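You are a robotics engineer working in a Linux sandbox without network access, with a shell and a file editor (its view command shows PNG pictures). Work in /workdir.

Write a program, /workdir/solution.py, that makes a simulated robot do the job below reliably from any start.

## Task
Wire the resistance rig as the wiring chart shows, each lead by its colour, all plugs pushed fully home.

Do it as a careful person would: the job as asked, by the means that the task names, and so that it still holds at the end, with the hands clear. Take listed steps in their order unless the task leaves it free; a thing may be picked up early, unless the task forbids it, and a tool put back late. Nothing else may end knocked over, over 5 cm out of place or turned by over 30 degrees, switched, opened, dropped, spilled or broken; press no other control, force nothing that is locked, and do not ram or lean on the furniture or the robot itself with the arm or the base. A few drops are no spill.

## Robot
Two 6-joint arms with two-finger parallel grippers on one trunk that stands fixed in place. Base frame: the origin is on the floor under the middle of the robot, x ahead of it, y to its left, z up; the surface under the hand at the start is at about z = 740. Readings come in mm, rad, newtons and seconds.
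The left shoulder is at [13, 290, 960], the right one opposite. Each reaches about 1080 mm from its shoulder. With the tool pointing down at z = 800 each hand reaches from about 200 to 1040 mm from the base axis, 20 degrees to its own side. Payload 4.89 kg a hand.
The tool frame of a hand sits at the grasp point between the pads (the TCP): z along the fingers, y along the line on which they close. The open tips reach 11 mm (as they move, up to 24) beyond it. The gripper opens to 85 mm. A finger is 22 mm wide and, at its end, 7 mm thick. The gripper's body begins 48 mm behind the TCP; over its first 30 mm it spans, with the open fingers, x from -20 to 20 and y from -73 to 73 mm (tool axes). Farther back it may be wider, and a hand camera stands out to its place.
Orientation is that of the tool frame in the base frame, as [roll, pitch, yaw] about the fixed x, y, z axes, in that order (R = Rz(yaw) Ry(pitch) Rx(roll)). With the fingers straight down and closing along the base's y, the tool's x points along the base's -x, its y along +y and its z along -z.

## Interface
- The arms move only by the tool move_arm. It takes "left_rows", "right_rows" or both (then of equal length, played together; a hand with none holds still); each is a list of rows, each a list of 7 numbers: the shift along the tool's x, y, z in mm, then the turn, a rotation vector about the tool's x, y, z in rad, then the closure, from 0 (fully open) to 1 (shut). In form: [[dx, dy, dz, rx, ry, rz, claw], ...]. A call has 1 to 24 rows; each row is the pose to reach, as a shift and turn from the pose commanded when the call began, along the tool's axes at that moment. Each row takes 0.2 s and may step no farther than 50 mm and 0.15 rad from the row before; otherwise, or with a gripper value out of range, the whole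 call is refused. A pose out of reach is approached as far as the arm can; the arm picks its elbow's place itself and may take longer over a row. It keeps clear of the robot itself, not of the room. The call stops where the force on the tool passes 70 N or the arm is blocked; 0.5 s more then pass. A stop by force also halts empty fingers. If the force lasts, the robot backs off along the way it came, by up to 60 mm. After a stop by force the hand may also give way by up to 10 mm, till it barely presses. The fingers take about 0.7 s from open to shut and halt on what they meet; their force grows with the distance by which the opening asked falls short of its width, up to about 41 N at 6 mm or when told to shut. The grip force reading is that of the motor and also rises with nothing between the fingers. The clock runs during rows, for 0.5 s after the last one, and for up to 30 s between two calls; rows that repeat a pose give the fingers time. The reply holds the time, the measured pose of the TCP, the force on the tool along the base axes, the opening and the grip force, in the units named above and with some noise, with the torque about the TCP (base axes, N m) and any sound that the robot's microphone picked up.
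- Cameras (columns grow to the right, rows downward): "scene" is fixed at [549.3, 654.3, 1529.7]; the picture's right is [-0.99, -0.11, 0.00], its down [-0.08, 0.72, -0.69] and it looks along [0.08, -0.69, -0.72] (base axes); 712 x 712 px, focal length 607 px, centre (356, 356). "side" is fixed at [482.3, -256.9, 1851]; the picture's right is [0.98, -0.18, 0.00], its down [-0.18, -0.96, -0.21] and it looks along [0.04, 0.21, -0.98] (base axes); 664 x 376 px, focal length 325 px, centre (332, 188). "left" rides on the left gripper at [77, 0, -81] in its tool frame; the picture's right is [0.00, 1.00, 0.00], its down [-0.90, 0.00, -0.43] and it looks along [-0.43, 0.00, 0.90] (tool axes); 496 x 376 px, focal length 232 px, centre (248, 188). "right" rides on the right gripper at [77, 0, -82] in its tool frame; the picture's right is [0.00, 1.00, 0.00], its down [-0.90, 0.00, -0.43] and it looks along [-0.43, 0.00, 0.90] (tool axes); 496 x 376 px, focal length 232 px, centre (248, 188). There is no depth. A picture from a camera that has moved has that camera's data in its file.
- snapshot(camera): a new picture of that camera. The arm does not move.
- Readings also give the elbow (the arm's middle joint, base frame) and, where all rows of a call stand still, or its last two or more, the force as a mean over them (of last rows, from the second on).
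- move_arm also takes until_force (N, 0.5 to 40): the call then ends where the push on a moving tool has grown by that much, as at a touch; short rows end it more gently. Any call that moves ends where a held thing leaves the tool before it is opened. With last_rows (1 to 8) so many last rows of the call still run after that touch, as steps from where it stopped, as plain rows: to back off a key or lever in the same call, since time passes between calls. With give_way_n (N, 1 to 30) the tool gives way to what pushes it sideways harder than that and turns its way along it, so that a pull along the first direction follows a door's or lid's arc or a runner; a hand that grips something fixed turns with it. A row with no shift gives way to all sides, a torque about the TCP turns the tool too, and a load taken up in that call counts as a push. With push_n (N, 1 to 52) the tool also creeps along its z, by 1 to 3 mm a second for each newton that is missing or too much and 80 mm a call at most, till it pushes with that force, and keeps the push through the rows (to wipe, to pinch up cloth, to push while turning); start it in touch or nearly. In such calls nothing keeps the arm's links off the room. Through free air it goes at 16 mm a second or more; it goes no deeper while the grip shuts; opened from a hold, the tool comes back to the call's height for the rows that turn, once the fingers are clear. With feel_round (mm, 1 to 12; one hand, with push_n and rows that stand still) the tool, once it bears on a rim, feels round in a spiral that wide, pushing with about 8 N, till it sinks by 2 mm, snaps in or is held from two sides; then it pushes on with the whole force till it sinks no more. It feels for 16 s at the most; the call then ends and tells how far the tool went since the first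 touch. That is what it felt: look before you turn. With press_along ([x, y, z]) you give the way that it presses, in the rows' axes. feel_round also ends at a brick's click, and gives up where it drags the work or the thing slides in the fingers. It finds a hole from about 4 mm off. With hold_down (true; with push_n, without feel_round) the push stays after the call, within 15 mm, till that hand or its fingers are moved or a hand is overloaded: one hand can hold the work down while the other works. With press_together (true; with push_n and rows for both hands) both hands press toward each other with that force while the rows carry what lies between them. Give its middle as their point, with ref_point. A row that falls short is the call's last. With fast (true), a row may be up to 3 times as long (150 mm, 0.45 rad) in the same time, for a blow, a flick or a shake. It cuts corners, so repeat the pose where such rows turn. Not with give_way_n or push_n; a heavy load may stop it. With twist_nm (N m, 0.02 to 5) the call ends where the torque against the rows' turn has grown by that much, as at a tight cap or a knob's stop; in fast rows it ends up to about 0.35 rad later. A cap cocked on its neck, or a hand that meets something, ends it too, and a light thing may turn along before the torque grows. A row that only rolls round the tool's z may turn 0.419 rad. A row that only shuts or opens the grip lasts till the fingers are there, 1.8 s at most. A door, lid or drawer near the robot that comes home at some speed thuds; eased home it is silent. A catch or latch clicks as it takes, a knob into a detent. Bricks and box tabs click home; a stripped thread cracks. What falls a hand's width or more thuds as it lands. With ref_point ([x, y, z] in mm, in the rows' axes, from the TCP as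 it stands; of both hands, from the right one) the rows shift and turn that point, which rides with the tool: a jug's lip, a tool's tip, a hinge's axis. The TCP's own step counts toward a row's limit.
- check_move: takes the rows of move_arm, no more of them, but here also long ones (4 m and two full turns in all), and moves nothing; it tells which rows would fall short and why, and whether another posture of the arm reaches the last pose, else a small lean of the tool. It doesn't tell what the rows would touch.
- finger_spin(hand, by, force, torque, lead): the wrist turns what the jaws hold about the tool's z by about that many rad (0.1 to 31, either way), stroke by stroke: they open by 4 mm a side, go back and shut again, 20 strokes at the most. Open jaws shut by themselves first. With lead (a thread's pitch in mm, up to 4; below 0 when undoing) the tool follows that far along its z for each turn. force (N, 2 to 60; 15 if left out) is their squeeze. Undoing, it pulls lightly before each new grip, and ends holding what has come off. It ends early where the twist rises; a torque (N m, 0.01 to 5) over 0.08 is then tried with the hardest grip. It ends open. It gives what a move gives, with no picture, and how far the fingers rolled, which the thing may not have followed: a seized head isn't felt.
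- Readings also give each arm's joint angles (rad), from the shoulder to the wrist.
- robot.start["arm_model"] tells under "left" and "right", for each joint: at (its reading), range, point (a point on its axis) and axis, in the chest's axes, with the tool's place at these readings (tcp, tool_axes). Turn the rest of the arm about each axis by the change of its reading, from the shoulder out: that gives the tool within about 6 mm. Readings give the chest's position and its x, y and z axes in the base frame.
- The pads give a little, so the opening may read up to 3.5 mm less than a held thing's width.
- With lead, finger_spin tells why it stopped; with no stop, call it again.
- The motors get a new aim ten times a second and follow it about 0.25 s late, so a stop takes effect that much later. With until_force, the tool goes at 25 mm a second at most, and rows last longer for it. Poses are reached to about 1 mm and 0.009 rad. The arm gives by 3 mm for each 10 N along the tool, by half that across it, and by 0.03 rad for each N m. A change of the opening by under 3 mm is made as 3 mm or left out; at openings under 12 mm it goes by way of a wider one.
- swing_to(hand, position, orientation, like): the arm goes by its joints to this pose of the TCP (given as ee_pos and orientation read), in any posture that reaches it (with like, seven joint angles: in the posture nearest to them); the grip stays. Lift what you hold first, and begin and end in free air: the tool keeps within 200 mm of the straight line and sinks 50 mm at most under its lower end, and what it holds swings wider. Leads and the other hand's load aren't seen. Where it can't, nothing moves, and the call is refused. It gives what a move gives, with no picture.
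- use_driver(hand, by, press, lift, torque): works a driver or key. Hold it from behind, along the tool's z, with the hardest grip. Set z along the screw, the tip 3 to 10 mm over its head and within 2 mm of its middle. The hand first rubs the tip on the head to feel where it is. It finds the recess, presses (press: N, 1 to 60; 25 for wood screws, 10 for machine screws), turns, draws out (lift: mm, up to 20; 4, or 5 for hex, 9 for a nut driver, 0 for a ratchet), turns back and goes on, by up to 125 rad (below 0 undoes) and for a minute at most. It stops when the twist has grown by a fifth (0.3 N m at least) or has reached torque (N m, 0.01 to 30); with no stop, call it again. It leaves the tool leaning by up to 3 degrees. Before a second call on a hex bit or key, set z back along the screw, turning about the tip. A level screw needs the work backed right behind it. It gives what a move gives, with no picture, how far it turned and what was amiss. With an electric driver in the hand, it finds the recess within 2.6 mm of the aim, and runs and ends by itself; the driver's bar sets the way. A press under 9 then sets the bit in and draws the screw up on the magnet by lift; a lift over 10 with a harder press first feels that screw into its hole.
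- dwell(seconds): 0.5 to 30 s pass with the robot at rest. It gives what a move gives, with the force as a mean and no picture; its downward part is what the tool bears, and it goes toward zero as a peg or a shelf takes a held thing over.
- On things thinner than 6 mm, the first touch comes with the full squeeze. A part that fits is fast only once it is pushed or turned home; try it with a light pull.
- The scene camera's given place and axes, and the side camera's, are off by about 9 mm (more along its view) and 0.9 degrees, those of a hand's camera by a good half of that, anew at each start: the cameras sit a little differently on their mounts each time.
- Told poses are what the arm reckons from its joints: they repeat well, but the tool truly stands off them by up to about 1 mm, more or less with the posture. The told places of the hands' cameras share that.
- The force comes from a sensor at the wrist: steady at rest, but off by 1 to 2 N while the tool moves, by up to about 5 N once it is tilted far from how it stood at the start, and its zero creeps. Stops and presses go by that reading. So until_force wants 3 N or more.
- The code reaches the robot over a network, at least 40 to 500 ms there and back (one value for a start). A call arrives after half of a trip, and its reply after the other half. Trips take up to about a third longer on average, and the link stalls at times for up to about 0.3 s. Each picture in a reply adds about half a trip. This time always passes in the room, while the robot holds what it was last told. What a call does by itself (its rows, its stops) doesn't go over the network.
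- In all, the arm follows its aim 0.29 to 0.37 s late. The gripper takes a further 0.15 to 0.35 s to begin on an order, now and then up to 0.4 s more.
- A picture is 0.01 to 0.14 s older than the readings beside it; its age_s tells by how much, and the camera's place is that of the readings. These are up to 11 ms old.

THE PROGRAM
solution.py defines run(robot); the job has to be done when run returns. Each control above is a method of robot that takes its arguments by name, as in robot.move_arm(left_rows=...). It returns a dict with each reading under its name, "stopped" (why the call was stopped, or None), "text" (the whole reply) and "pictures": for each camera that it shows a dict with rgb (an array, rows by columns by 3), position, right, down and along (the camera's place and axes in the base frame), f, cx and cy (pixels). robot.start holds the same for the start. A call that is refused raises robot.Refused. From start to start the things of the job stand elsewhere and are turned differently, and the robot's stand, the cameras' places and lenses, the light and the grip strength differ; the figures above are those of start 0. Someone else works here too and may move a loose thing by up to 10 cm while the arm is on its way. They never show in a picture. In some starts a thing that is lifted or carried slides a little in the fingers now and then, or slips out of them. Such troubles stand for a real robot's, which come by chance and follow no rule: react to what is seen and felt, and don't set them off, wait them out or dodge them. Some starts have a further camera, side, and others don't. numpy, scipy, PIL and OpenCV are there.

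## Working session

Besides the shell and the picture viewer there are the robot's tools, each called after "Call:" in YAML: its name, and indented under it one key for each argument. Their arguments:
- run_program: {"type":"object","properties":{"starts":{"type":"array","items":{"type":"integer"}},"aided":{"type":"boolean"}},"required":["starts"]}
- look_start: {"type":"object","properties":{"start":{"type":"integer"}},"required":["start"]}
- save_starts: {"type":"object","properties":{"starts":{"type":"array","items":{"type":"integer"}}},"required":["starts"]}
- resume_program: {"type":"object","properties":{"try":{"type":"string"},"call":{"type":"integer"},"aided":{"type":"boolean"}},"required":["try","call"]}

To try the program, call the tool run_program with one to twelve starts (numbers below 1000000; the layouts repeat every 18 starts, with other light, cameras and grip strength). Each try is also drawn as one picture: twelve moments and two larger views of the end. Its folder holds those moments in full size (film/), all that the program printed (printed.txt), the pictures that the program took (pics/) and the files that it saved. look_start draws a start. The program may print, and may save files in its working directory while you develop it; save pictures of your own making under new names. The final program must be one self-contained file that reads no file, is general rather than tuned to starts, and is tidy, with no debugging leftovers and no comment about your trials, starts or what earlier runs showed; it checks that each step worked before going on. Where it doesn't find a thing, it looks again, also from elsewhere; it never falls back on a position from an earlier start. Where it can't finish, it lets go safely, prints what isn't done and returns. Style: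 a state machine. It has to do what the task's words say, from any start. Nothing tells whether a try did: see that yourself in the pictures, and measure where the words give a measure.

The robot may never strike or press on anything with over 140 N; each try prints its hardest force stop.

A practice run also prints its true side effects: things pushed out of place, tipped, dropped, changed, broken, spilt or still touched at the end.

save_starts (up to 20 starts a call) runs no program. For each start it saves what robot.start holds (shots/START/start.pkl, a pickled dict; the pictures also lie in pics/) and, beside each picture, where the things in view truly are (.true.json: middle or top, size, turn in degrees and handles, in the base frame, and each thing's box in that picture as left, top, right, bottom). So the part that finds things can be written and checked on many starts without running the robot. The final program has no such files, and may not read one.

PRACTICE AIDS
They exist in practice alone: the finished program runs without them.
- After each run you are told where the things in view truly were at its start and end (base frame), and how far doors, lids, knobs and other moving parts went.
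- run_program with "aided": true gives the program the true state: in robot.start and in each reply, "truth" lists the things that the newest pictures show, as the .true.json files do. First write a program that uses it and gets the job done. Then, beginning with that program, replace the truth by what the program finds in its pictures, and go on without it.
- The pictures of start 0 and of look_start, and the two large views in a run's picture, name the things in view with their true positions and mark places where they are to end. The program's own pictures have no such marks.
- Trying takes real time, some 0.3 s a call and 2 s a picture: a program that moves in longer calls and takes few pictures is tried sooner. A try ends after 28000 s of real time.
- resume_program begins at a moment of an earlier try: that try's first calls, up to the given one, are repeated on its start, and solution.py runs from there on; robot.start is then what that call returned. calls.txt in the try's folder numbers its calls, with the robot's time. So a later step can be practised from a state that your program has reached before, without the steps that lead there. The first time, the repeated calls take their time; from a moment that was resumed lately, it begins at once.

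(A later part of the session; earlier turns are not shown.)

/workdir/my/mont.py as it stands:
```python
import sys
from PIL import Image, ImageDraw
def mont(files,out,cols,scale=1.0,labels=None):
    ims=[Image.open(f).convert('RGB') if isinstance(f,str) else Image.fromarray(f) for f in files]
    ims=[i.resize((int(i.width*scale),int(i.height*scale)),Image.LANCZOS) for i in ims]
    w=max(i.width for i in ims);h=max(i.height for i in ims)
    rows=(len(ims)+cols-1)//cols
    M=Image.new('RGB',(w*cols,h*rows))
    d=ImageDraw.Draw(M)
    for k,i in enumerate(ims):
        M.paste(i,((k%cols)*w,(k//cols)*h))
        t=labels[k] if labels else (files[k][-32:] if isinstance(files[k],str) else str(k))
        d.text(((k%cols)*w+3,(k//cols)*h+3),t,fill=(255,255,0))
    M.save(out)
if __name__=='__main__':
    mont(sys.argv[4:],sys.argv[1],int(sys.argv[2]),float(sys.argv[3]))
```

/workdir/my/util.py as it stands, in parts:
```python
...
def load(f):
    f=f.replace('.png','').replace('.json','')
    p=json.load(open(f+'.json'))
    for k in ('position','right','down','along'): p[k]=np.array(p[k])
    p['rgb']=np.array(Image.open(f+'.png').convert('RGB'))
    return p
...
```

View /workdir/my/a.png

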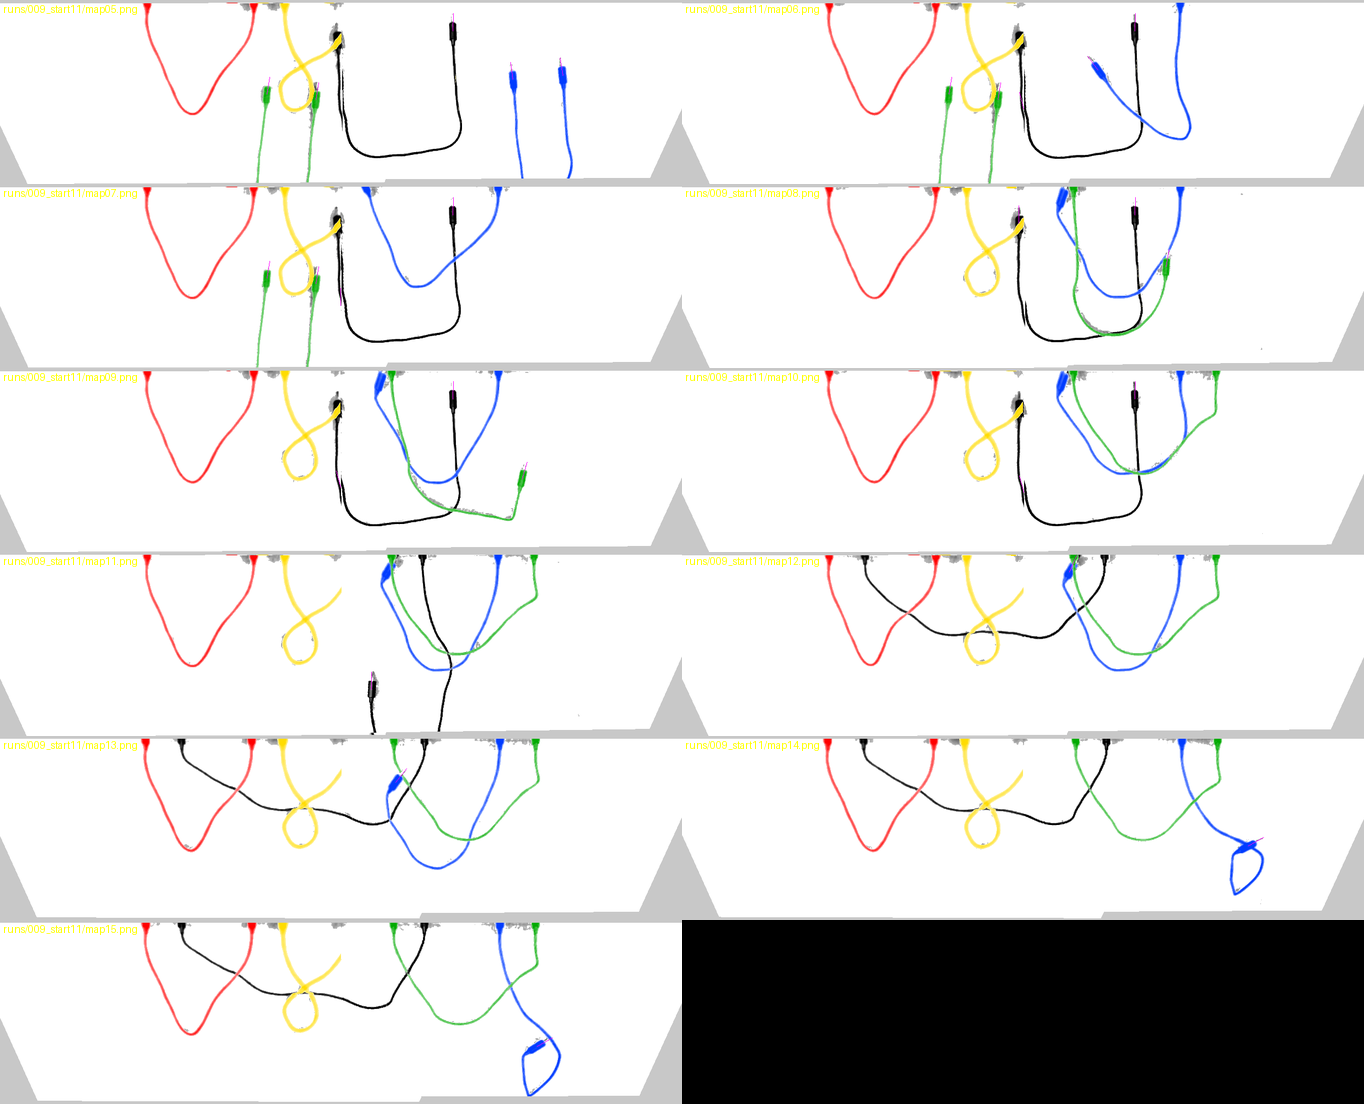

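```bash
cd /workdir; cat > my/held.py <<'E'
from util import *
import pickle
ims=[]
for a in sys.argv[1:]:
    for k in (0,1):
        f=f'runs/{a}_{k}.pkl'
        if not os.path.exists(f):continue
        im=pickle.load(open(f,'rb'))['view']['rgb'][170:300,190:300];im=cv2.resize(im,None,fx=2.4,fy=2.4,interpolation=cv2.INTER_CUBIC)
        cv2.putText(im,a[4:]+f'_{k}',(2,300),0,0.5,(255,255,0));ims.append(im)
mont(ims,'my/a.png',6,1)
E
rm -f my/*.png; grep -n 'held\|loose' runs/009_start3/log.txt | awk '/loose/{n++} /held/{print n, $0}' | cut -c1-100 | sed -n '11,14p'; python3 my/held.py 009_start11/held06 009_start11/held15 009_start11/held05 009_start3/held07 009_start3/held08 009_start3/held09 009_start3/held06;  grep -B22 -A1 'pushed 3.1' runs/009_start11/log.txt | cut -c1-125;
```

```text
8 236:  held [-1.4  0.  19.7] 0.146 change [-0.22 -0.64  0.25  0.09  0.01] misfit 0.007
8 240:  held [-1.4  0.  19.7] 0.146 change [-0.63 -0.69  0.37  0.12  0.  ] misfit 0.019
10 284:  held [-1.6  0.  19.7] 0.155 change [ 0.53 -0.69 -0.05 -0.    0.01] misfit 0.017
10 293:  held [-1.6  0.  19.7] 0.155 change [ 0.35 -0.86  0.2   0.06  0.  ] misfit 0.022
  loose green [-182.   45.] -0.13 s0.82 c219; green [-172.  134.] -0.13 s0.79 c0; blue [-128. -137.] 0.66 s0.89 c0; black [ -
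== choose None
== approach ('left', 'blue', 5)
   . 349.4 l to 663 -28 851|0.66 0.15 err -0.2 -0.9 1.4|0.001 -0.002 F -0 0 0 w 22.3  
   . 349.4 r to 505 -369 1080|0.00 0.00 err -1.1 -0.0 -0.5|-0.003 0.002 F -1 0 -1 w 22.3  
  misfit 0.0
  hover [665.5 -24.8 746.8] 0.619 moved [-0.8  0.6  0. ] crowd 0.0 score 0.9566038
== grasp ('left', 'blue', 5)
   . 351.9 l to 662 -27 811|0.62 0.15 err 0.1 -0.6 -0.5|0.002 -0.003 F 0 1 0 w 22.3  
   . 354.8 l to 662 -27 766|0.62 0.15 err 0.3 -0.1 -0.0|0.002 -0.003 F 0 0 0 w 22.3 {'until_force': 6} 
   . 357.4 l to 662 -27 766|0.62 0.15 err 0.2 -0.1 0.1|0.004 0.004 F 0 0 1 w 13.0  
  held [-1.4  0.  19.5] 0.154 change [ 0.11  0.08 -0.01  0.01 -0.01] misfit 0.004
== carry ('left', 'blue', 5)
   . 368.2 l to 651 60 830|0.00 0.15 err 0.6 0.1 0.0|0.006 0.001 F 0 0 0 w 13.0 {'until_force': 7.0} 
== align ('left', 'blue', 5)
  held [-1.4  0.  19.5] 0.154 change [ 3.14 -1.43 -0.01 -0.03  0.05] misfit 0.018
  slid [ 3.03 -1.51  0.   -0.04  0.06]
== enter ('left', 'blue', 5)
   . 371.8 l to 753 60 795|0.00 0.15 err 0.4 -0.2 -0.5|0.006 0.001 F -0 1 0 w 13.0  
   . 374.6 l to 768 60 795|0.00 0.15 err -1.9 -0.7 -1.2|0.005 -0.007 F -7 1 -2 w 13.0 {'until_force': 11.0} 
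  entry depth 8.1 off [-0.7 -1.2]
   . 377.5 l to 784 60 794|0.00 0.15 err -4.9 -0.4 0.0|0.004 -0.014 F -18 1 3 w 12.2 {'until_force': 24.0} 
  pushed 3.1 False
   . 379.0 l to 779 59 794|0.01 0.14 err 0.2 -0.1 1.9|0.000 -0.000 F -2 0 3 w 12.2  
```

View /workdir/my/a.png

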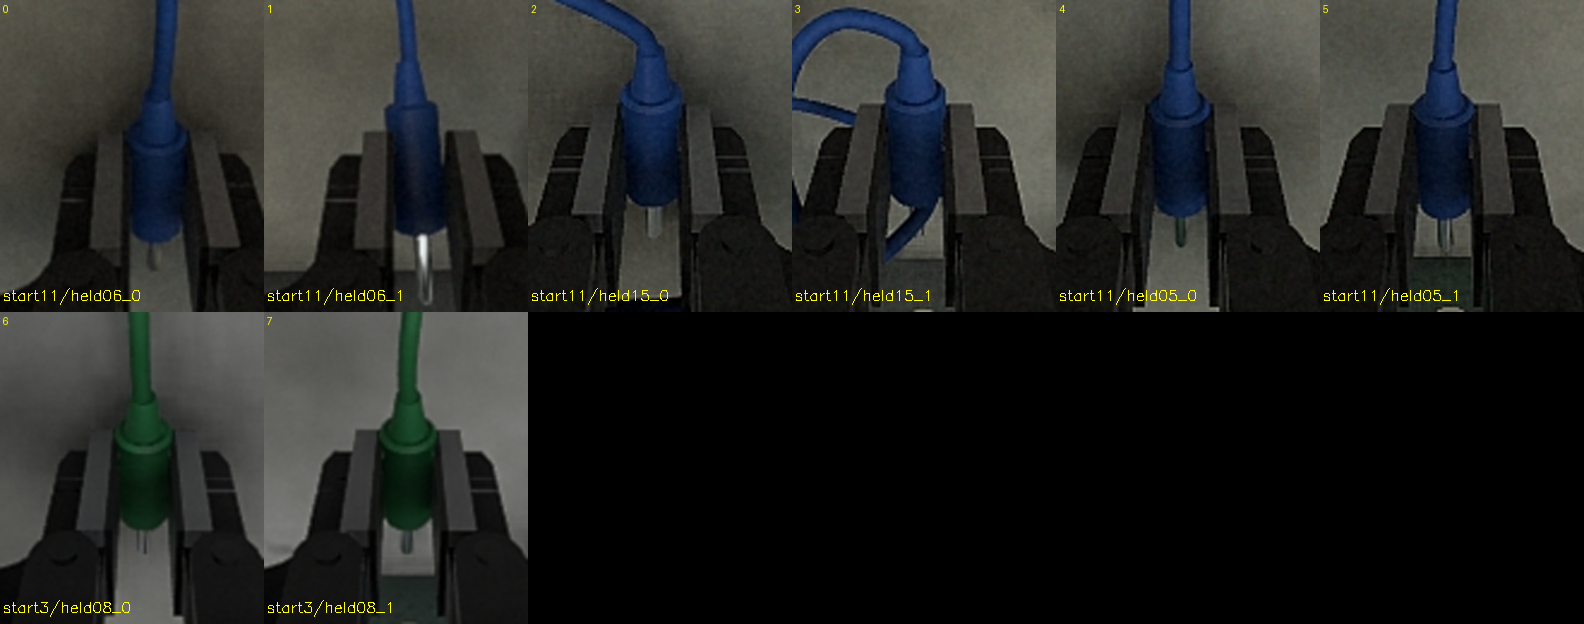

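```bash
cd /workdir; cat > my/stat.py <<'E'
import sys,glob,re,numpy as np
def vec(s):return np.array(s.split(),float)
for d in sorted(glob.glob(f'/workdir/runs/{sys.argv[1]}_start*')):
    o=[];first=None
    for l in open(d+'/log.txt'):
        if l.startswith('== grasp'):
            t=eval(l[9:]);first=None
        if l.startswith('  held'):
            v=vec(re.search(r'change \[(.*?)\]',l)[1])
            if first is None:first=v
            else:o.append(f'\n {t[0][0]}{t[1][:3]}{t[2]} x{first[0]:+.1f}>{v[0]:+.1f} y{first[1]:+.1f}>{v[1]:+.1f} p{first[3]:+.2f}>{v[3]:+.2f}')
        if 'entry depth' in l:o.append('e'+re.sub(r' +',' ',l[13:].strip().replace('off','')))
        if 'pushed' in l:o.append('P'+l.split()[1]+l.split()[2][0])
    s=' '.join(o).split('\n')[1:]
    print(d[14:]);print('\n'.join(' |'.join(f'{x:62s}' for x in s[i:i+2]) for i in range(0,len(s),2)))
E
python3 my/stat.py 009; grep -h '  rig' runs/009_start*/log.txt | cut -c1-32
```

```text
009_start0
 lyel3 x+0.7>+0.1 y-0.4>-0.3 p+0.01>+0.06 e9.6 [-0.1 0.1] P-0.2T  | ryel4 x+0.2>+0.6 y-0.3>-0.3 p+0.00>+0.04 e9.4 [ 0.1 -0.1] P0.8T 
 rblu8 x-0.2>-0.3 y-0.4>-0.4 p+0.03>+0.06 e9.1 [ 0.3 -0. ] P-0.0T  | rblu5 x-0.1>-0.6 y-0.3>-0.3 p+0.03>+0.05 e9.3 [ 0.3 -0. ] P-0.1T 
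 rgre6 x-0.2>-0.5 y-0.1>-0.2 p+0.04>+0.07 e9.0 [0. 0.2] P-0.2T  | rgre9 x-0.5>+0.1 y-0.5>-0.2 p+0.04>+0.08 e9.2 [ 0.3 -0.1] P0.1T 
 rbla7 x+0.9>-0.4 y-0.1>-0.3 p-0.04>+0.00 e9.5 [0.2 0. ] P-0.7T  | lbla1 x+1.3>-0.1 y+0.1>-0.6 p-0.02>+0.05 e8.7 [0. 0.3] P0.0T 
 rred2 x+0.6>-0.7 y+0.7>+0.3 p+0.01>+0.09 e1.7 [0.3 0. ] e5.1 [-1.1 4.1] P-12.1F  | lred0 x+0.9>+0.8 y-0.4>-0.4 p-0.00>+0.05 e9.8 [0.1 0.3] P1.0T 
 lred2 x+0.0>+0.7 y+0.2>-0.5 p+0.04>+0.06 e7.5 [ 0.4 -0.4] P1.3T
009_start1
 lyel3 x+1.3>+0.9 y-0.9>-0.9 p+0.02>+0.06 e9.3 [0.5 0.5] P0.5T  | lyel4 x+0.6>-0.2 y-0.8>-0.7 p+0.00>+0.02 e9.1 [0.5 0.4] P-1.9T 
 rblu8 x-0.5>-0.8 y-0.6>-0.3 p+0.02>+0.04 e9.4 [ 0.7 -0. ] P0.2T  | rblu5 x+0.3>-0.2 y+0.1>-0.5 p+0.02>+0.05 e9.5 [0.1 0. ] P0.5T 
 lred0 x+0.6>+0.4 y-0.9>-0.8 p+0.03>+0.08 e9.6 [ 0.8 -0.1] P0.2T  | lred2 x+0.3>-1.6 y-0.4>-0.9 p+0.02>+0.07 e9.4 [ 0.5 -0.2] P-0.1T 
 rbla7 x+0.4>-0.3 y-0.4>-0.4 p-0.01>+0.02 e8.9 [0.1 0. ] P0.4T  | lbla1 x+0.7>-0.7 y-0.7>-0.9 p+0.00>+0.06 e10.1 [ 1.1 -0.1] P0.2T 
 rgre9 x+0.0>-0.1 y-0.5>-0.1 p+0.05>+0.08 e0.9 [0.1 0.3] e13.0 [0.5 1. ] P0.1T  | rgre6 x-0.0>-0.6 y+0.8>-0.4 p+0.03>+0.05 e8.8 [0.6 0. ] P-0.1T
009_start11
 lyel3 x+0.2>-0.1 y-0.8>-0.5 p-0.01>+0.03 e8.9 [ 0.7 -0. ] P2.0T  | lyel4 x+0.1>-0.6 y+0.1>-0.3 p-0.01>+0.02 e8.8 [ 1. -0.5] P1.4T 
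 lred2 x-0.2>-0.8 y-0.1>-0.2 p+0.01>+0.04 e9.4 [ 0.2 -0.3] P0.3T  | lred0 x-0.2>-0.7 y+0.1>-0.3 p+0.02>+0.05 e9.0 [ 0.2 -0.3] P1.2T 
 rblu8 x-0.2>-0.9 y-0.5>-0.6 p+0.01>+0.02 e8.9 [ 0.3 -0.5] P1.1T  | lblu5 x+0.1>+3.1 y+0.1>-1.4 p+0.01>-0.03 e8.1 [-0.7 -1.2] P3.1F 
 lgre6 x-0.3>-0.3 y-0.5>-0.4 p+0.04>+0.05 e10.0 [ 0.6 -0.2] P1.0T  | rgre9 x-0.5>-0.3 y-0.5>-0.6 p+0.03>+0.04 e9.0 [ 0.8 -0.1] P1.3T 
 rbla7 x+0.5>+0.0 y-0.9>-0.7 p-0.04>+0.03 e9.3 [0.3 0.2] P1.1T  | lbla1 x-0.1>-0.6 y-0.4>-0.2 p+0.01>+0.03 e9.2 [ 0.6 -0.5] P1.3T 
 rblu5 x+2.6>-0.9 y-0.1>-1.6 p-0.01>-0.12 e9.0 [ 0.2 -0. ] P1.5F P-1.8F
009_start15
 lyel3 x+0.4>-0.3 y-0.2>-0.3 p-0.00>+0.05 e9.5 [0. 0.4] P-0.6T  | lyel4 x+0.6>-0.3 y-0.6>-0.4 p+0.00>+0.05 e9.5 [-0.1 0.1] P-0.8T 
 rblu8 x-0.3>-0.4 y+0.3>+0.2 p+0.03>+0.05 e10.1 [-0.2 -0.1] P-0.6T  | rblu5 x-0.0>-0.6 y+0.6>+0.5 p+0.03>+0.04 e9.3 [-0. 0.3] P-0.6T 
 lred0 x+0.1>-0.2 y-0.3>-0.5 p+0.02>+0.06 e10.1 [ 0.4 -0.2] P0.1T  | lred2 x+0.3>-0.3 y-0.5>-0.5 p+0.03>+0.05 e8.6 [-0. 0.4] P-0.6T 
 rbla7 x+1.2>-0.4 y-0.8>+0.2 p-0.08>+0.03 e9.3 [-0.3 0.1] P-0.1T  | lbla1 x+2.1>+0.1 y-0.6>-0.6 p-0.08>+0.05 e9.3 [0.6 0.1] P-0.2T 
 rgre9 x-0.3>-0.9 y+0.3>+0.1 p+0.04>+0.05 e9.9 [-0.2 -0.3] P-0.6T  | rgre6 x+0.5>-1.1 y-0.3>+0.2 p-0.01>+0.05 e9.1 [-0.1 0.2] P-0.9T
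009_start3
 rblu8 x+0.3>-0.1 y-0.5>-0.7 p+0.02>+0.07 e9.2 [ 0.9 -0.3] P-0.6T  | rblu5 x+0.3>-0.1 y-0.7>-0.6 p+0.03>+0.06 e9.1 [0.7 0.1] P-0.1T 
 lyel3 x+0.1>-0.2 y-0.8>-0.6 p+0.00>+0.03 e9.4 [ 0.6 -0. ] P-0.5T  | ryel4 x+0.6>-1.5 y-0.9>-0.6 p-0.01>+0.04 e9.0 [ 0.6 -0.6] P-0.7T 
 rgre6 x-0.0>+0.4 y-0.5>-0.7 p+0.04>+0.08 e9.5 [0.4 0.1] P0.4T  | rgre9 x-0.2>-0.6 y-0.6>-0.7 p+0.09>+0.12 e1.8 [0.6 0.9] e6.6 [0.4 0.5] P-9.7F 
 rbla7 x+0.5>+0.3 y-0.7>-0.9 p-0.00>+0.06 e0.2 [0.3 0.5] e11.4 [0.4 1.3] P-2.5T  | lbla1 x+0.2>-1.1 y-0.6>-0.8 p-0.01>+0.03 e9.3 [0.7 0.4] P-1.3T 
 rred2 x+0.3>-1.4 y-0.9>-0.7 p+0.02>+0.02 e8.5 [ 0.7 -2.2] P-0.1T  | lred0 x-0.1>-0.7 y-0.6>-0.9 p+0.03>+0.04 e8.9 [ 0.6 -0.5] P-0.7T P-1.2F P0.4F P-4.2F
009_start8
 lyel3 x+0.8>+0.4 y-0.1>-0.3 p+0.01>+0.04 e9.1 [ 0.2 -0.3] P-0.6T  | lyel4 x+0.6>-0.2 y-0.2>-0.1 p+0.00>+0.05 e8.8 [-0.1 -0.5] P-0.9T 
 rblu8 x-0.1>-0.2 y-0.4>-0.2 p+0.04>+0.08 e9.7 [-0.1 -0.5] P-0.3T  | rblu5 x+0.3>-0.7 y-0.1>-0.2 p+0.04>+0.07 e9.7 [ 0.1 -0.2] P-0.0T 
 lgre6 x+0.3>+0.2 y+0.1>-0.2 p+0.07>+0.09 e9.2 [0.2 0.1] P-1.3T  | rgre9 x-0.5>-1.1 y-0.5>-0.3 p+0.06>+0.09 e9.6 [ 0.2 -0.3] P-1.5T 
 lred0 x-0.3>-0.8 y-0.1>+0.0 p+0.03>+0.07 e9.8 [0.1 0.2] P-0.7T  | lred2 x+0.3>+0.2 y-0.2>-0.0 p+0.03>+0.07 e9.0 [ 0. -0.1] P-0.6T 
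 lbla1 x+0.4>+0.0 y-0.4>-0.3 p+0.02>+0.05 e9.0 [ 0.1 -0.5] P-0.9T  | rbla7 x+2.1>-2.8 y-0.0>-0.5 p-0.09>-0.00 e-2.1 [-1.1 0.1] e13.0 [ 1.2 -0.9] P-1.4T P-1.7F P-0.9F
  rig [744.2 -87.6 740.8] [ 342.
  rig [845.5 -38.5 741.1] [ 342.
  rig [794.1 111.8 740.3] [ 343.
  rig [895.6 -38.3 740.8] [ 342.
  rig [694.9 -88.5 740.6] [ 342.
  rig [895.8  61.3 740.5] [ 342.
```

```bash
cd /workdir; grep -B6 -A8 'TROUBLE carry' runs/009_start15/log.txt | cut -c1-135; grep -B3 -A5 'TROUBLE carry' runs/009_start11/log.txt | cut -c1-135; grep -h 'felt' runs/009_start*/log.txt | cut -c200-420; for s in 0 8 15; do awk '/loose/{n++} /^== (approach|lay_out|carry|set_down)/{printf "%s%s%s%s%s ", n,$2=="approach"?"":substr($2,1,3),$2=="approach"?substr($3,3,1):"",$2=="approach"?substr($4,2,3):"",$2=="approach"?$5:""}' runs/009_start$s/log.txt; echo; done; rm -f my/*.png; python3 my/mont.py my/a.png 2 0.55 runs/009_start15/map{07,08,09,10,11,12}.png runs/009_start0/map{07,09,10,11,12,13}.png
```

```text
   . 416.5 r to 661 -238 811|-0.42 0.15 err -0.9 0.2 0.6|0.004 -0.004 F -0 1 1 w 22.3  
   . 419.2 r to 661 -238 766|-0.42 0.15 err 0.0 -0.1 -0.1|0.002 -0.000 F 0 0 1 w 22.3 {'until_force': 6} 
   . 421.1 r to 661 -238 766|-0.42 0.15 err 0.0 -0.1 -0.1|0.002 -0.000 F 0 1 1 w 2.9  
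  spot [-215.  -95.    6.] room 89.0
== carry ('right', 'black', None)
   . 426.1 r to 629 -134 866|0.00 0.15 err 30.4 -93.9 -6.6|-0.412 0.003 F 5 2 -1 w 3.1 {'until_force': 7.0} stopped in row 5 (right han
TROUBLE carry stopped in row 5 (right hand): the force on the tool changed by as much as was asked; the commanded pose now lies on the 
== recover ('right', 'black', None)
   . 427.9 r to 660 -228 860|0.00 0.15 err -1.1 -0.3 0.8|-0.003 -0.005 F 3 1 -1 w 2.9 {'until_force': 7.0} 
   . 432.4 r to 655 -228 766|0.00 0.15 err -0.4 -1.2 0.6|-0.007 -0.002 F 0 0 1 w 2.9 {'until_force': 6} 
   . 433.4 r to 655 -229 767|-0.01 0.15 err 0.0 0.0 -0.1|-0.000 0.000 F 0 0 1 w 2.9  
   . 435.1 r to 655 -229 767|-0.01 0.15 err 0.0 0.0 0.0|0.000 0.000 F 0 0 1 w 22.1  
   . 436.6 r to 649 -229 852|-0.01 0.15 err -0.2 0.6 -0.6|0.000 0.000 F 0 0 -0 w 22.1  
== inspect ('right', 'black', None)
   . 439.8 l to 745 161 1071|0.00 0.00 err -1.7 0.5 0.2|-0.003 -0.000 F 1 -0 -0 w 22.3  
  spot [-230.  -95.    6.] room 87.0
== carry ('left', 'blue', None)
   . 730.6 l to 526 16 866|0.00 0.15 err 133.4 4.2 3.1|0.400 0.004 F 3 0 -2 w 3.2 {'until_force': 7.0} stopped in row 6 (left hand): th
TROUBLE carry stopped in row 6 (left hand): the force on the tool changed by as much as was asked; the commanded pose now lies on the r
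== recover ('left', 'blue', None)
   . 732.3 l to 660 21 869|0.00 0.15 err 0.5 -0.3 -0.4|0.000 -0.004 F 3 -0 -3 w 3.2 {'until_force': 7.0} 
   . 737.6 l to 655 21 766|0.00 0.15 err -0.8 0.6 0.8|-0.002 -0.003 F 0 0 0 w 3.2 {'until_force': 6} 
   . 739.0 l to 654 21 767|-0.00 0.15 err -0.1 0.0 -0.1|-0.000 0.000 F 1 0 0 w 3.2  
   . 741.1 l to 654 21 767|-0.00 0.15 err 0.0 0.1 0.0|0.000 -0.000 F -0 1 0 w 22.0  
[-0.2, -0.0, 960.1] | chest axes: [[1.0, 0.0, 0.0001], [0.0, 1.0, 0.0], [-0.0001, 0.0, 1.0]] | stopped in row 3 (right hand): it sank and bears again, or is held from two sides; the commanded pose is now the measured one
.1, 959.9] | chest axes: [[1.0, 0.0001, 0.0001], [-0.0001, 1.0, 0.0], [-0.0001, 0.0, 1.0]] | stopped in row 3 (right hand): it sank and bears again, or is held from two sides; the commanded pose is now the measured one
 0.1, 960.1] | chest axes: [[1.0, 0.0001, 0.0001], [-0.0001, 1.0, 0.0], [-0.0001, 0.0, 1.0]] | stopped in row 3 (right hand): it sank and bears again, or is held from two sides; the commanded pose is now the measured one
ition: [-0.1, -0.1, 960.0] | chest axes: [[1.0, 0.0, 0.0], [0.0, 1.0, 0.0], [0.0, 0.0, 1.0]] | stopped in row 3 (right hand): it sank and bears again, or is held from two sides; the commanded pose is now the measured one
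1lyel3) 1lay 2ryel4) 2car 3rblu8) 3car 4rblu5) 4car 5rgre6) 5lay 6rgre9) 6car 7rbla7) 7lay 8lbla1) 8car 9rred2) 10rredNone) 10lay 10set 11rred2) 11lay 12lred0) 12car 13lred2) 13car 
1lyel3) 1lay 2lyel4) 2car 3rblu8) 3car 4rblu5) 4car 5lgre6) 5lay 6rgre9) 6car 7rredNone) 7lay 7set 8lred0) 8lay 9lred2) 9car 10lblaNone) 10lay 10set 11lbla1) 11lay 12rbla7) 12car 
1lyel3) 1lay 2lyel4) 2car 3rblu8) 3lay 4rblu5) 4car 5lred0) 5lay 6lred2) 6car 7rbla7) 7lay 8rblaNone) 8car 9rblaNone) 9car 9set 10lbla1) 10car 11lgreNone) 11lay 11set 12rgre9) 12lay 13rgre6) 13car 
```

View /workdir/my/a.png

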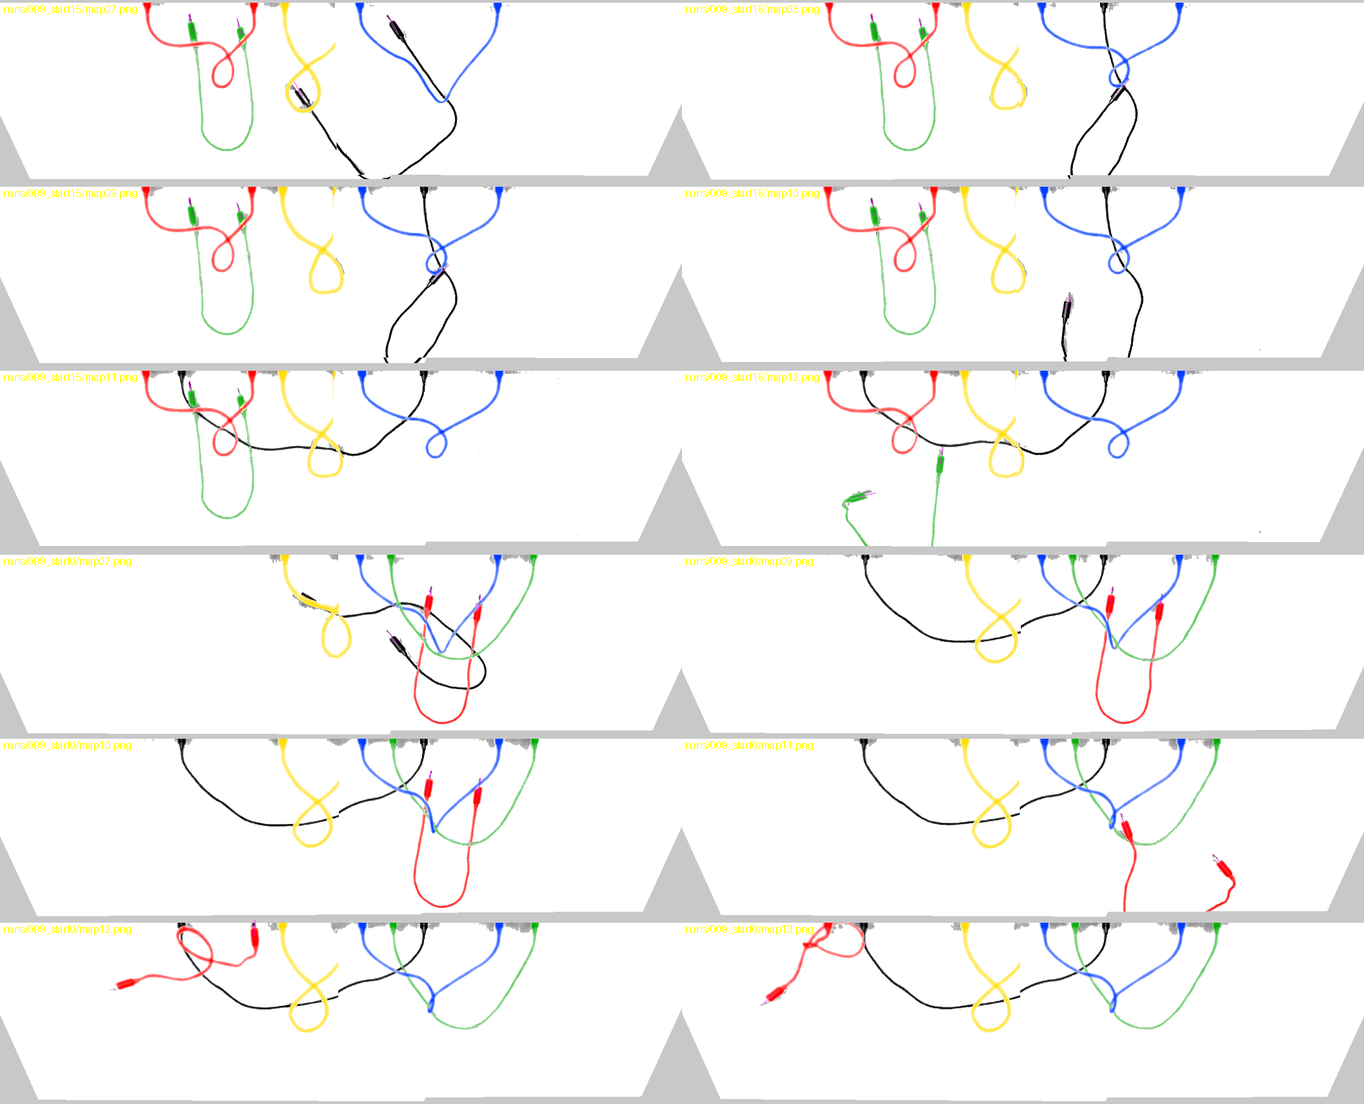

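```bash
cd /workdir; ls; ls src my runs; wc -l src/*.py; cat src/a_geom.py src/h_hand.py
```

```text
my
pics
runs
shots
solution.py
src
start0
my:
a.png
base.py
build.py
cal3.pkl
cal4.pkl
cal5.pkl
cal8.pkl
chart.py
held.py
l.txt
mont.py
score.py
stat.py
t.py
util.py

runs:
002_start0
003_start3
003_start8
004_start3
004_start4
004_start5
004_start8
005_start5
006_start5
007_start5
008_start5
009_start0
009_start1
009_start11
009_start15
009_start3
009_start8

src:
a_geom.py
b_sock.py
c_chart.py
d_plug.py
h_hand.py
j_job.py
z_debug.py
  142 src/a_geom.py
  112 src/b_sock.py
   34 src/c_chart.py
  177 src/d_plug.py
  112 src/h_hand.py
  549 src/j_job.py
   21 src/z_debug.py
 1147 total
from dataclasses import dataclass
from functools import lru_cache

import cv2
import numpy as np
from scipy import ndimage
from scipy.optimize import least_squares
from scipy.spatial import ConvexHull
from scipy.spatial.transform import Rotation
from scipy.special import expit

# Lengths are in mm and angles in rad, in the base frame unless said otherwise.
UP = np.array([0.0, 0.0, 1.0])
NOMINAL_BENCH_Z = 740.0
SOCKET_HEIGHT = 36.0
RING_RADIUS = 10.0
SOCKET_COUNT = 10
CLEAR_ROWS = 215  # the fingers show below this row of a hand's picture

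# A banana plug, measured along its axis from the middle of its barrel.
CABLE_RADIUS = 2.0
PLUG_RADIUS = 6.5
BARREL_END = 14.0
PIN_TIP = 32.0
BOOT_END = -26.0
PIN_LENGTH = PIN_TIP - BARREL_END

# The arms and their grippers.
ARM_LENGTH = 817.0
WRIST_SIDE_STEP = 134.0
WRIST_LINK = 100.0
WRIST_TO_TCP = 242.0
WRIST_ROLL_LIMIT = 2.98
ARM_GIVE = 0.3  # mm for each newton
FULL_OPENING = 85.0
PLUG_OPENING = 22.0
GRASP_TILT = 0.15
GRASP_HEIGHT = 25.5  # of the TCP over the bench, with the fingertips just clear of it
GRASP_SETBACK = 4.5  # of the TCP behind the middle of what is grasped
HOVER = 85.0
HAND_OUTLINE = np.array([[x, side * y, z] for side in (-1, 1)
                         for x, y, z in ((-11, 19, 24), (-20, 62, -48), (20, 62, -48), (95, 30, -81))])

# Handling the leads.
SHORTEST_LEAD = 400.0
LEAD_SLACK = 110.0  # by which a long lead exceeds the span of its sockets
HANG_TILT = 1.1
HANG_EXTRA = 85.0  # what its plugs add to a hanging lead
LEAD_PULL = 7.0  # N
ENTRY_PUSH = 11.0  # N
SEATING_PUSH = 24.0  # N
MOST_SETBACKS = 12
MOST_ROUNDS = 26

# Where the hands look from: for the rig; at its sockets; at the bench.
SURVEY_PLACES = ((580, 200), (520, 260), (620, 180))
SURVEY_VIEWS = ((-70, 100, 130, -0.7, 0.0), (-55, 0, 125, 0.0, 0.35), (-55, 0, 125, 0.0, -0.35), (-70, -100, 130, 0.7, 0.0))
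WATCH_PLACES = ((-160, 240, 305), (-150, 200, 330), (-170, 290, 320))

# The leads' colours, as seen against a white ground.
LEAD_TINTS = {"red": (1.25, 0.27, 0.25), "yellow": (1.45, 1.13, 0.17), "green": (0.25, 0.80, 0.40),
              "blue": (0.20, 0.42, 1.05)}
COLOURS = (*LEAD_TINTS, "black")


class Trouble(Exception):
    """A step did not work."""


def unit(v):
    return np.asarray(v, float) / np.linalg.norm(v)


def heading(yaw):
    return np.array([np.cos(yaw), np.sin(yaw), 0.0])


def wrap(angle):
    return (angle + np.pi) % (2 * np.pi) - np.pi


def tool_axes(yaw=0.0, tilt=0.0, roll=0.0):
    """Fingers down, tipped forward by tilt and sideways by roll, then turned by yaw."""
    return Rotation.from_euler("xyz", [roll, -tilt, yaw]).as_matrix() @ np.diag([-1.0, 1.0, -1.0])


class View:
    """A picture with its camera; mount is the camera's correction (shift, turn) in its own axes."""

    def __init__(self, picture, side, mount=np.zeros(6)):
        self.side = side
        self.rgb = np.asarray(picture["rgb"], np.float32)
        self.f = picture["f"]
        self.centre = np.array([picture["cx"], picture["cy"]]) - 0.5
        self.told_position = np.array(picture["position"], float)
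        self.told_axes = np.column_stack([picture["right"], picture["down"], picture["along"]])
        self.remount(mount)

    def remount(self, mount):
        self.position = self.told_position + self.told_axes @ mount[:3]
        self.axes = self.told_axes @ Rotation.from_rotvec(mount[3:]).as_matrix()

    def project(self, points):
        local = (points - self.position) @ self.axes
        return self.centre + self.f * local[..., :2] / np.maximum(local[..., 2:], 1e-3)

    def rays(self, pixels):
        flat = (np.asarray(pixels, float) - self.centre) / self.f
        return np.concatenate([flat, np.ones_like(flat[..., :1])], -1) @ self.axes.T

    def on_plane(self, pixels, point, normal=UP):
        rays = self.rays(pixels)
        return self.position + rays * ((point - self.position) @ normal / (rays @ normal))[..., None]

    def sample(self, image, points, outside=np.nan):
        """The image's values where a 2-D array of points is seen."""
        pixels = np.clip(self.project(points), -9, 9999).astype(np.float32)
        return cv2.remap(image, pixels[..., 0], pixels[..., 1], cv2.INTER_LINEAR,
                         borderMode=cv2.BORDER_CONSTANT, borderValue=(outside,) * 3)


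def grid(origin, row_axis, rows, column_axis, columns):
    return origin + rows[:, None, None] * row_axis + columns[None, :, None] * column_axis


def colour_cover(relative):
    """How far each lead colour covers each pixel, from colours relative to the ground behind."""
    def saturation(rgb):
        level = rgb.mean(-1, keepdims=True)
        return (rgb - level) / (level + 0.15)

    tints = saturation(np.array(list(LEAD_TINTS.values()), np.float32))
    strength = np.linalg.norm(tints, axis=1)
    along = saturation(relative) @ (tints / strength[:, None]).T
    cover = np.clip(along / (0.75 * strength), 0, 1) * (along == along.max(-1, keepdims=True))
    black = np.clip((0.92 - relative.mean(-1)) / 0.6, 0, 1) * np.clip(1.6 - 4 * cover.max(-1), 0, 1)
    return dict(zip(COLOURS, [*np.moveaxis(cover, -1, 0), black]))


def peaks(score, threshold, size):
    top = (score > threshold) & (score == ndimage.maximum_filter(score, size))
    return sorted(zip(*np.nonzero(top)), key=lambda at: -score[at])


# ---------------------------------------------------------------- moving

def pose(point, yaw=0.0, tilt=0.0, roll=0.0):
    return np.array([*point, yaw, tilt, roll], float)


def shifted(start, shift):
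    return start + np.r_[shift, 0, 0, 0]


class Hand:
    """One arm: its commanded pose, its latest readings and its camera. Poses are as pose() makes them."""

    def __init__(self, robot, side):
        self.robot, self.side = robot, side
        self.sign = 1.0 if side == "left" else -1.0
        self.shoulder = np.add(robot.start["chest position"], robot.start["arm_model"][side]["point"][0])
        self.mount = np.zeros(6)
        self.opening = FULL_OPENING
        self.read(robot.start)
        self.aim = self.pose

    def read(self, reply):
        axes = Rotation.from_euler("xyz", reply[self.side + "_orientation"]).as_matrix()
        roll, pitch, yaw = Rotation.from_matrix(axes @ tool_axes()).as_euler("xyz")
        self.pose = self.unwound(pose(reply[self.side + "_ee_pos"], yaw, -pitch, roll), np.pi)
        self.force = np.array(reply[self.side + "_contact_force"], float)
        self.width = reply[self.side + "_grip_width"]
        self.text = reply["text"]

    def arm_plane(self, goal):
        """The bearing of the arm's upright plane, and how far out and up the wrist lies in it."""
        wrist = goal[:3] - WRIST_TO_TCP * tool_axes(*goal[3:])[:, 2] - self.shoulder
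        out = np.sqrt(max(wrist[0] ** 2 + wrist[1] ** 2 - WRIST_SIDE_STEP ** 2, 1.0))
        return np.arctan2(wrist[1], wrist[0]) + self.sign * np.arctan2(WRIST_SIDE_STEP, out), out, wrist[2]

    def unwound(self, goal, limit=WRIST_ROLL_LIMIT):
        """The pose with its yaw in the range through which the wrist can roll."""
        bearing = self.arm_plane(goal)[0]
        return pose(goal[:3], bearing + np.clip(wrap(goal[3] - bearing), -limit, limit), *goal[4:])

    def slack(self, goal):
        """How much farther the arm could stretch at this pose."""
        bearing, out, up = self.arm_plane(goal)
        link = unit(np.cross(tool_axes(*goal[3:])[:, 2], heading(bearing + np.pi / 2)))
        return ARM_LENGTH - np.linalg.norm(out * heading(bearing) + up * UP - WRIST_LINK * link)

    def reaches(self, goal):
        return self.slack(goal) > 6

    def strain(self, goal):
        return 0.5 * max(0.0, 250 - self.slack(goal))

    def within_reach(self, goal):
        """The pose, drawn back toward the shoulder as far as needed."""
        while self.slack(goal) < 15:
            goal = shifted(goal, 5 * unit(self.shoulder - goal[:3]) * [1, 1, 0.3])
        return goal

    def steps(self, waypoints, step):
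        """Poses along straight lines through the waypoints, one for each row."""
        poses = [self.aim]
        for goal in map(self.unwound, waypoints):
            change = goal - poses[-1]
            count = int(np.ceil(max(np.linalg.norm(change[:3]) / step, np.abs(change[3:]).sum() / 0.14, 1)))
            poses += [goal - change * k / count for k in range(count - 1, -1, -1)]
        return poses[1:]

    def rows(self, poses):
        back = tool_axes(*self.aim[3:]).T
        return [[*map(float, back @ (goal - self.aim)[:3]),
                 *map(float, Rotation.from_matrix(back @ tool_axes(*goal[3:])).as_rotvec()),
                 1 - self.opening / FULL_OPENING] for goal in poses]

    def arrive(self, goal):
        """Reckon the commanded pose after a move toward the goal; returns how far off the tool is."""
        loaded = np.linalg.norm(self.force) > 6
        reckoned = shifted(self.pose, -ARM_GIVE * self.force * loaded)
        miss = np.linalg.norm((reckoned - goal)[:3])
        there = miss < 3 if loaded else miss < 1 and np.abs(self.pose - goal)[3:].max() < 0.008
        self.aim = goal if there else reckoned
        return miss

    def go(self, *waypoints, **options):
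        return move({self: waypoints}, **options)

    def grip(self, opening):
        self.opening = opening
        self.go(self.aim, hold=2)

    def look(self):
        return View(self.robot.snapshot(camera=self.side)["pictures"][self.side], self.side, self.mount)


def move(paths, step=45.0, hold=0, **options):
    """Move hands through their waypoints together; returns why they stopped early, or None."""
    poses = {hand: hand.steps(waypoints, step) for hand, waypoints in paths.items()}
    count = max(map(len, poses.values())) + hold
    for first in range(0, count, 24):
        parts = {hand: [steps[min(row, len(steps) - 1)] for row in range(first, min(first + 24, count))]
                 for hand, steps in poses.items()}
        robot = next(iter(paths)).robot
        reply = robot.move_arm(**{hand.side + "_rows": hand.rows(part) for hand, part in parts.items()}, **options)
        for hand in paths:
            hand.read(reply)
        misses = [hand.arrive(part[-1]) for hand, part in parts.items()]
        log_move(reply, parts, options)  # DEBUG
        if reply["stopped"] or max(misses) > 12:
            return reply["stopped"] or "the arm fell short"
    return None
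```

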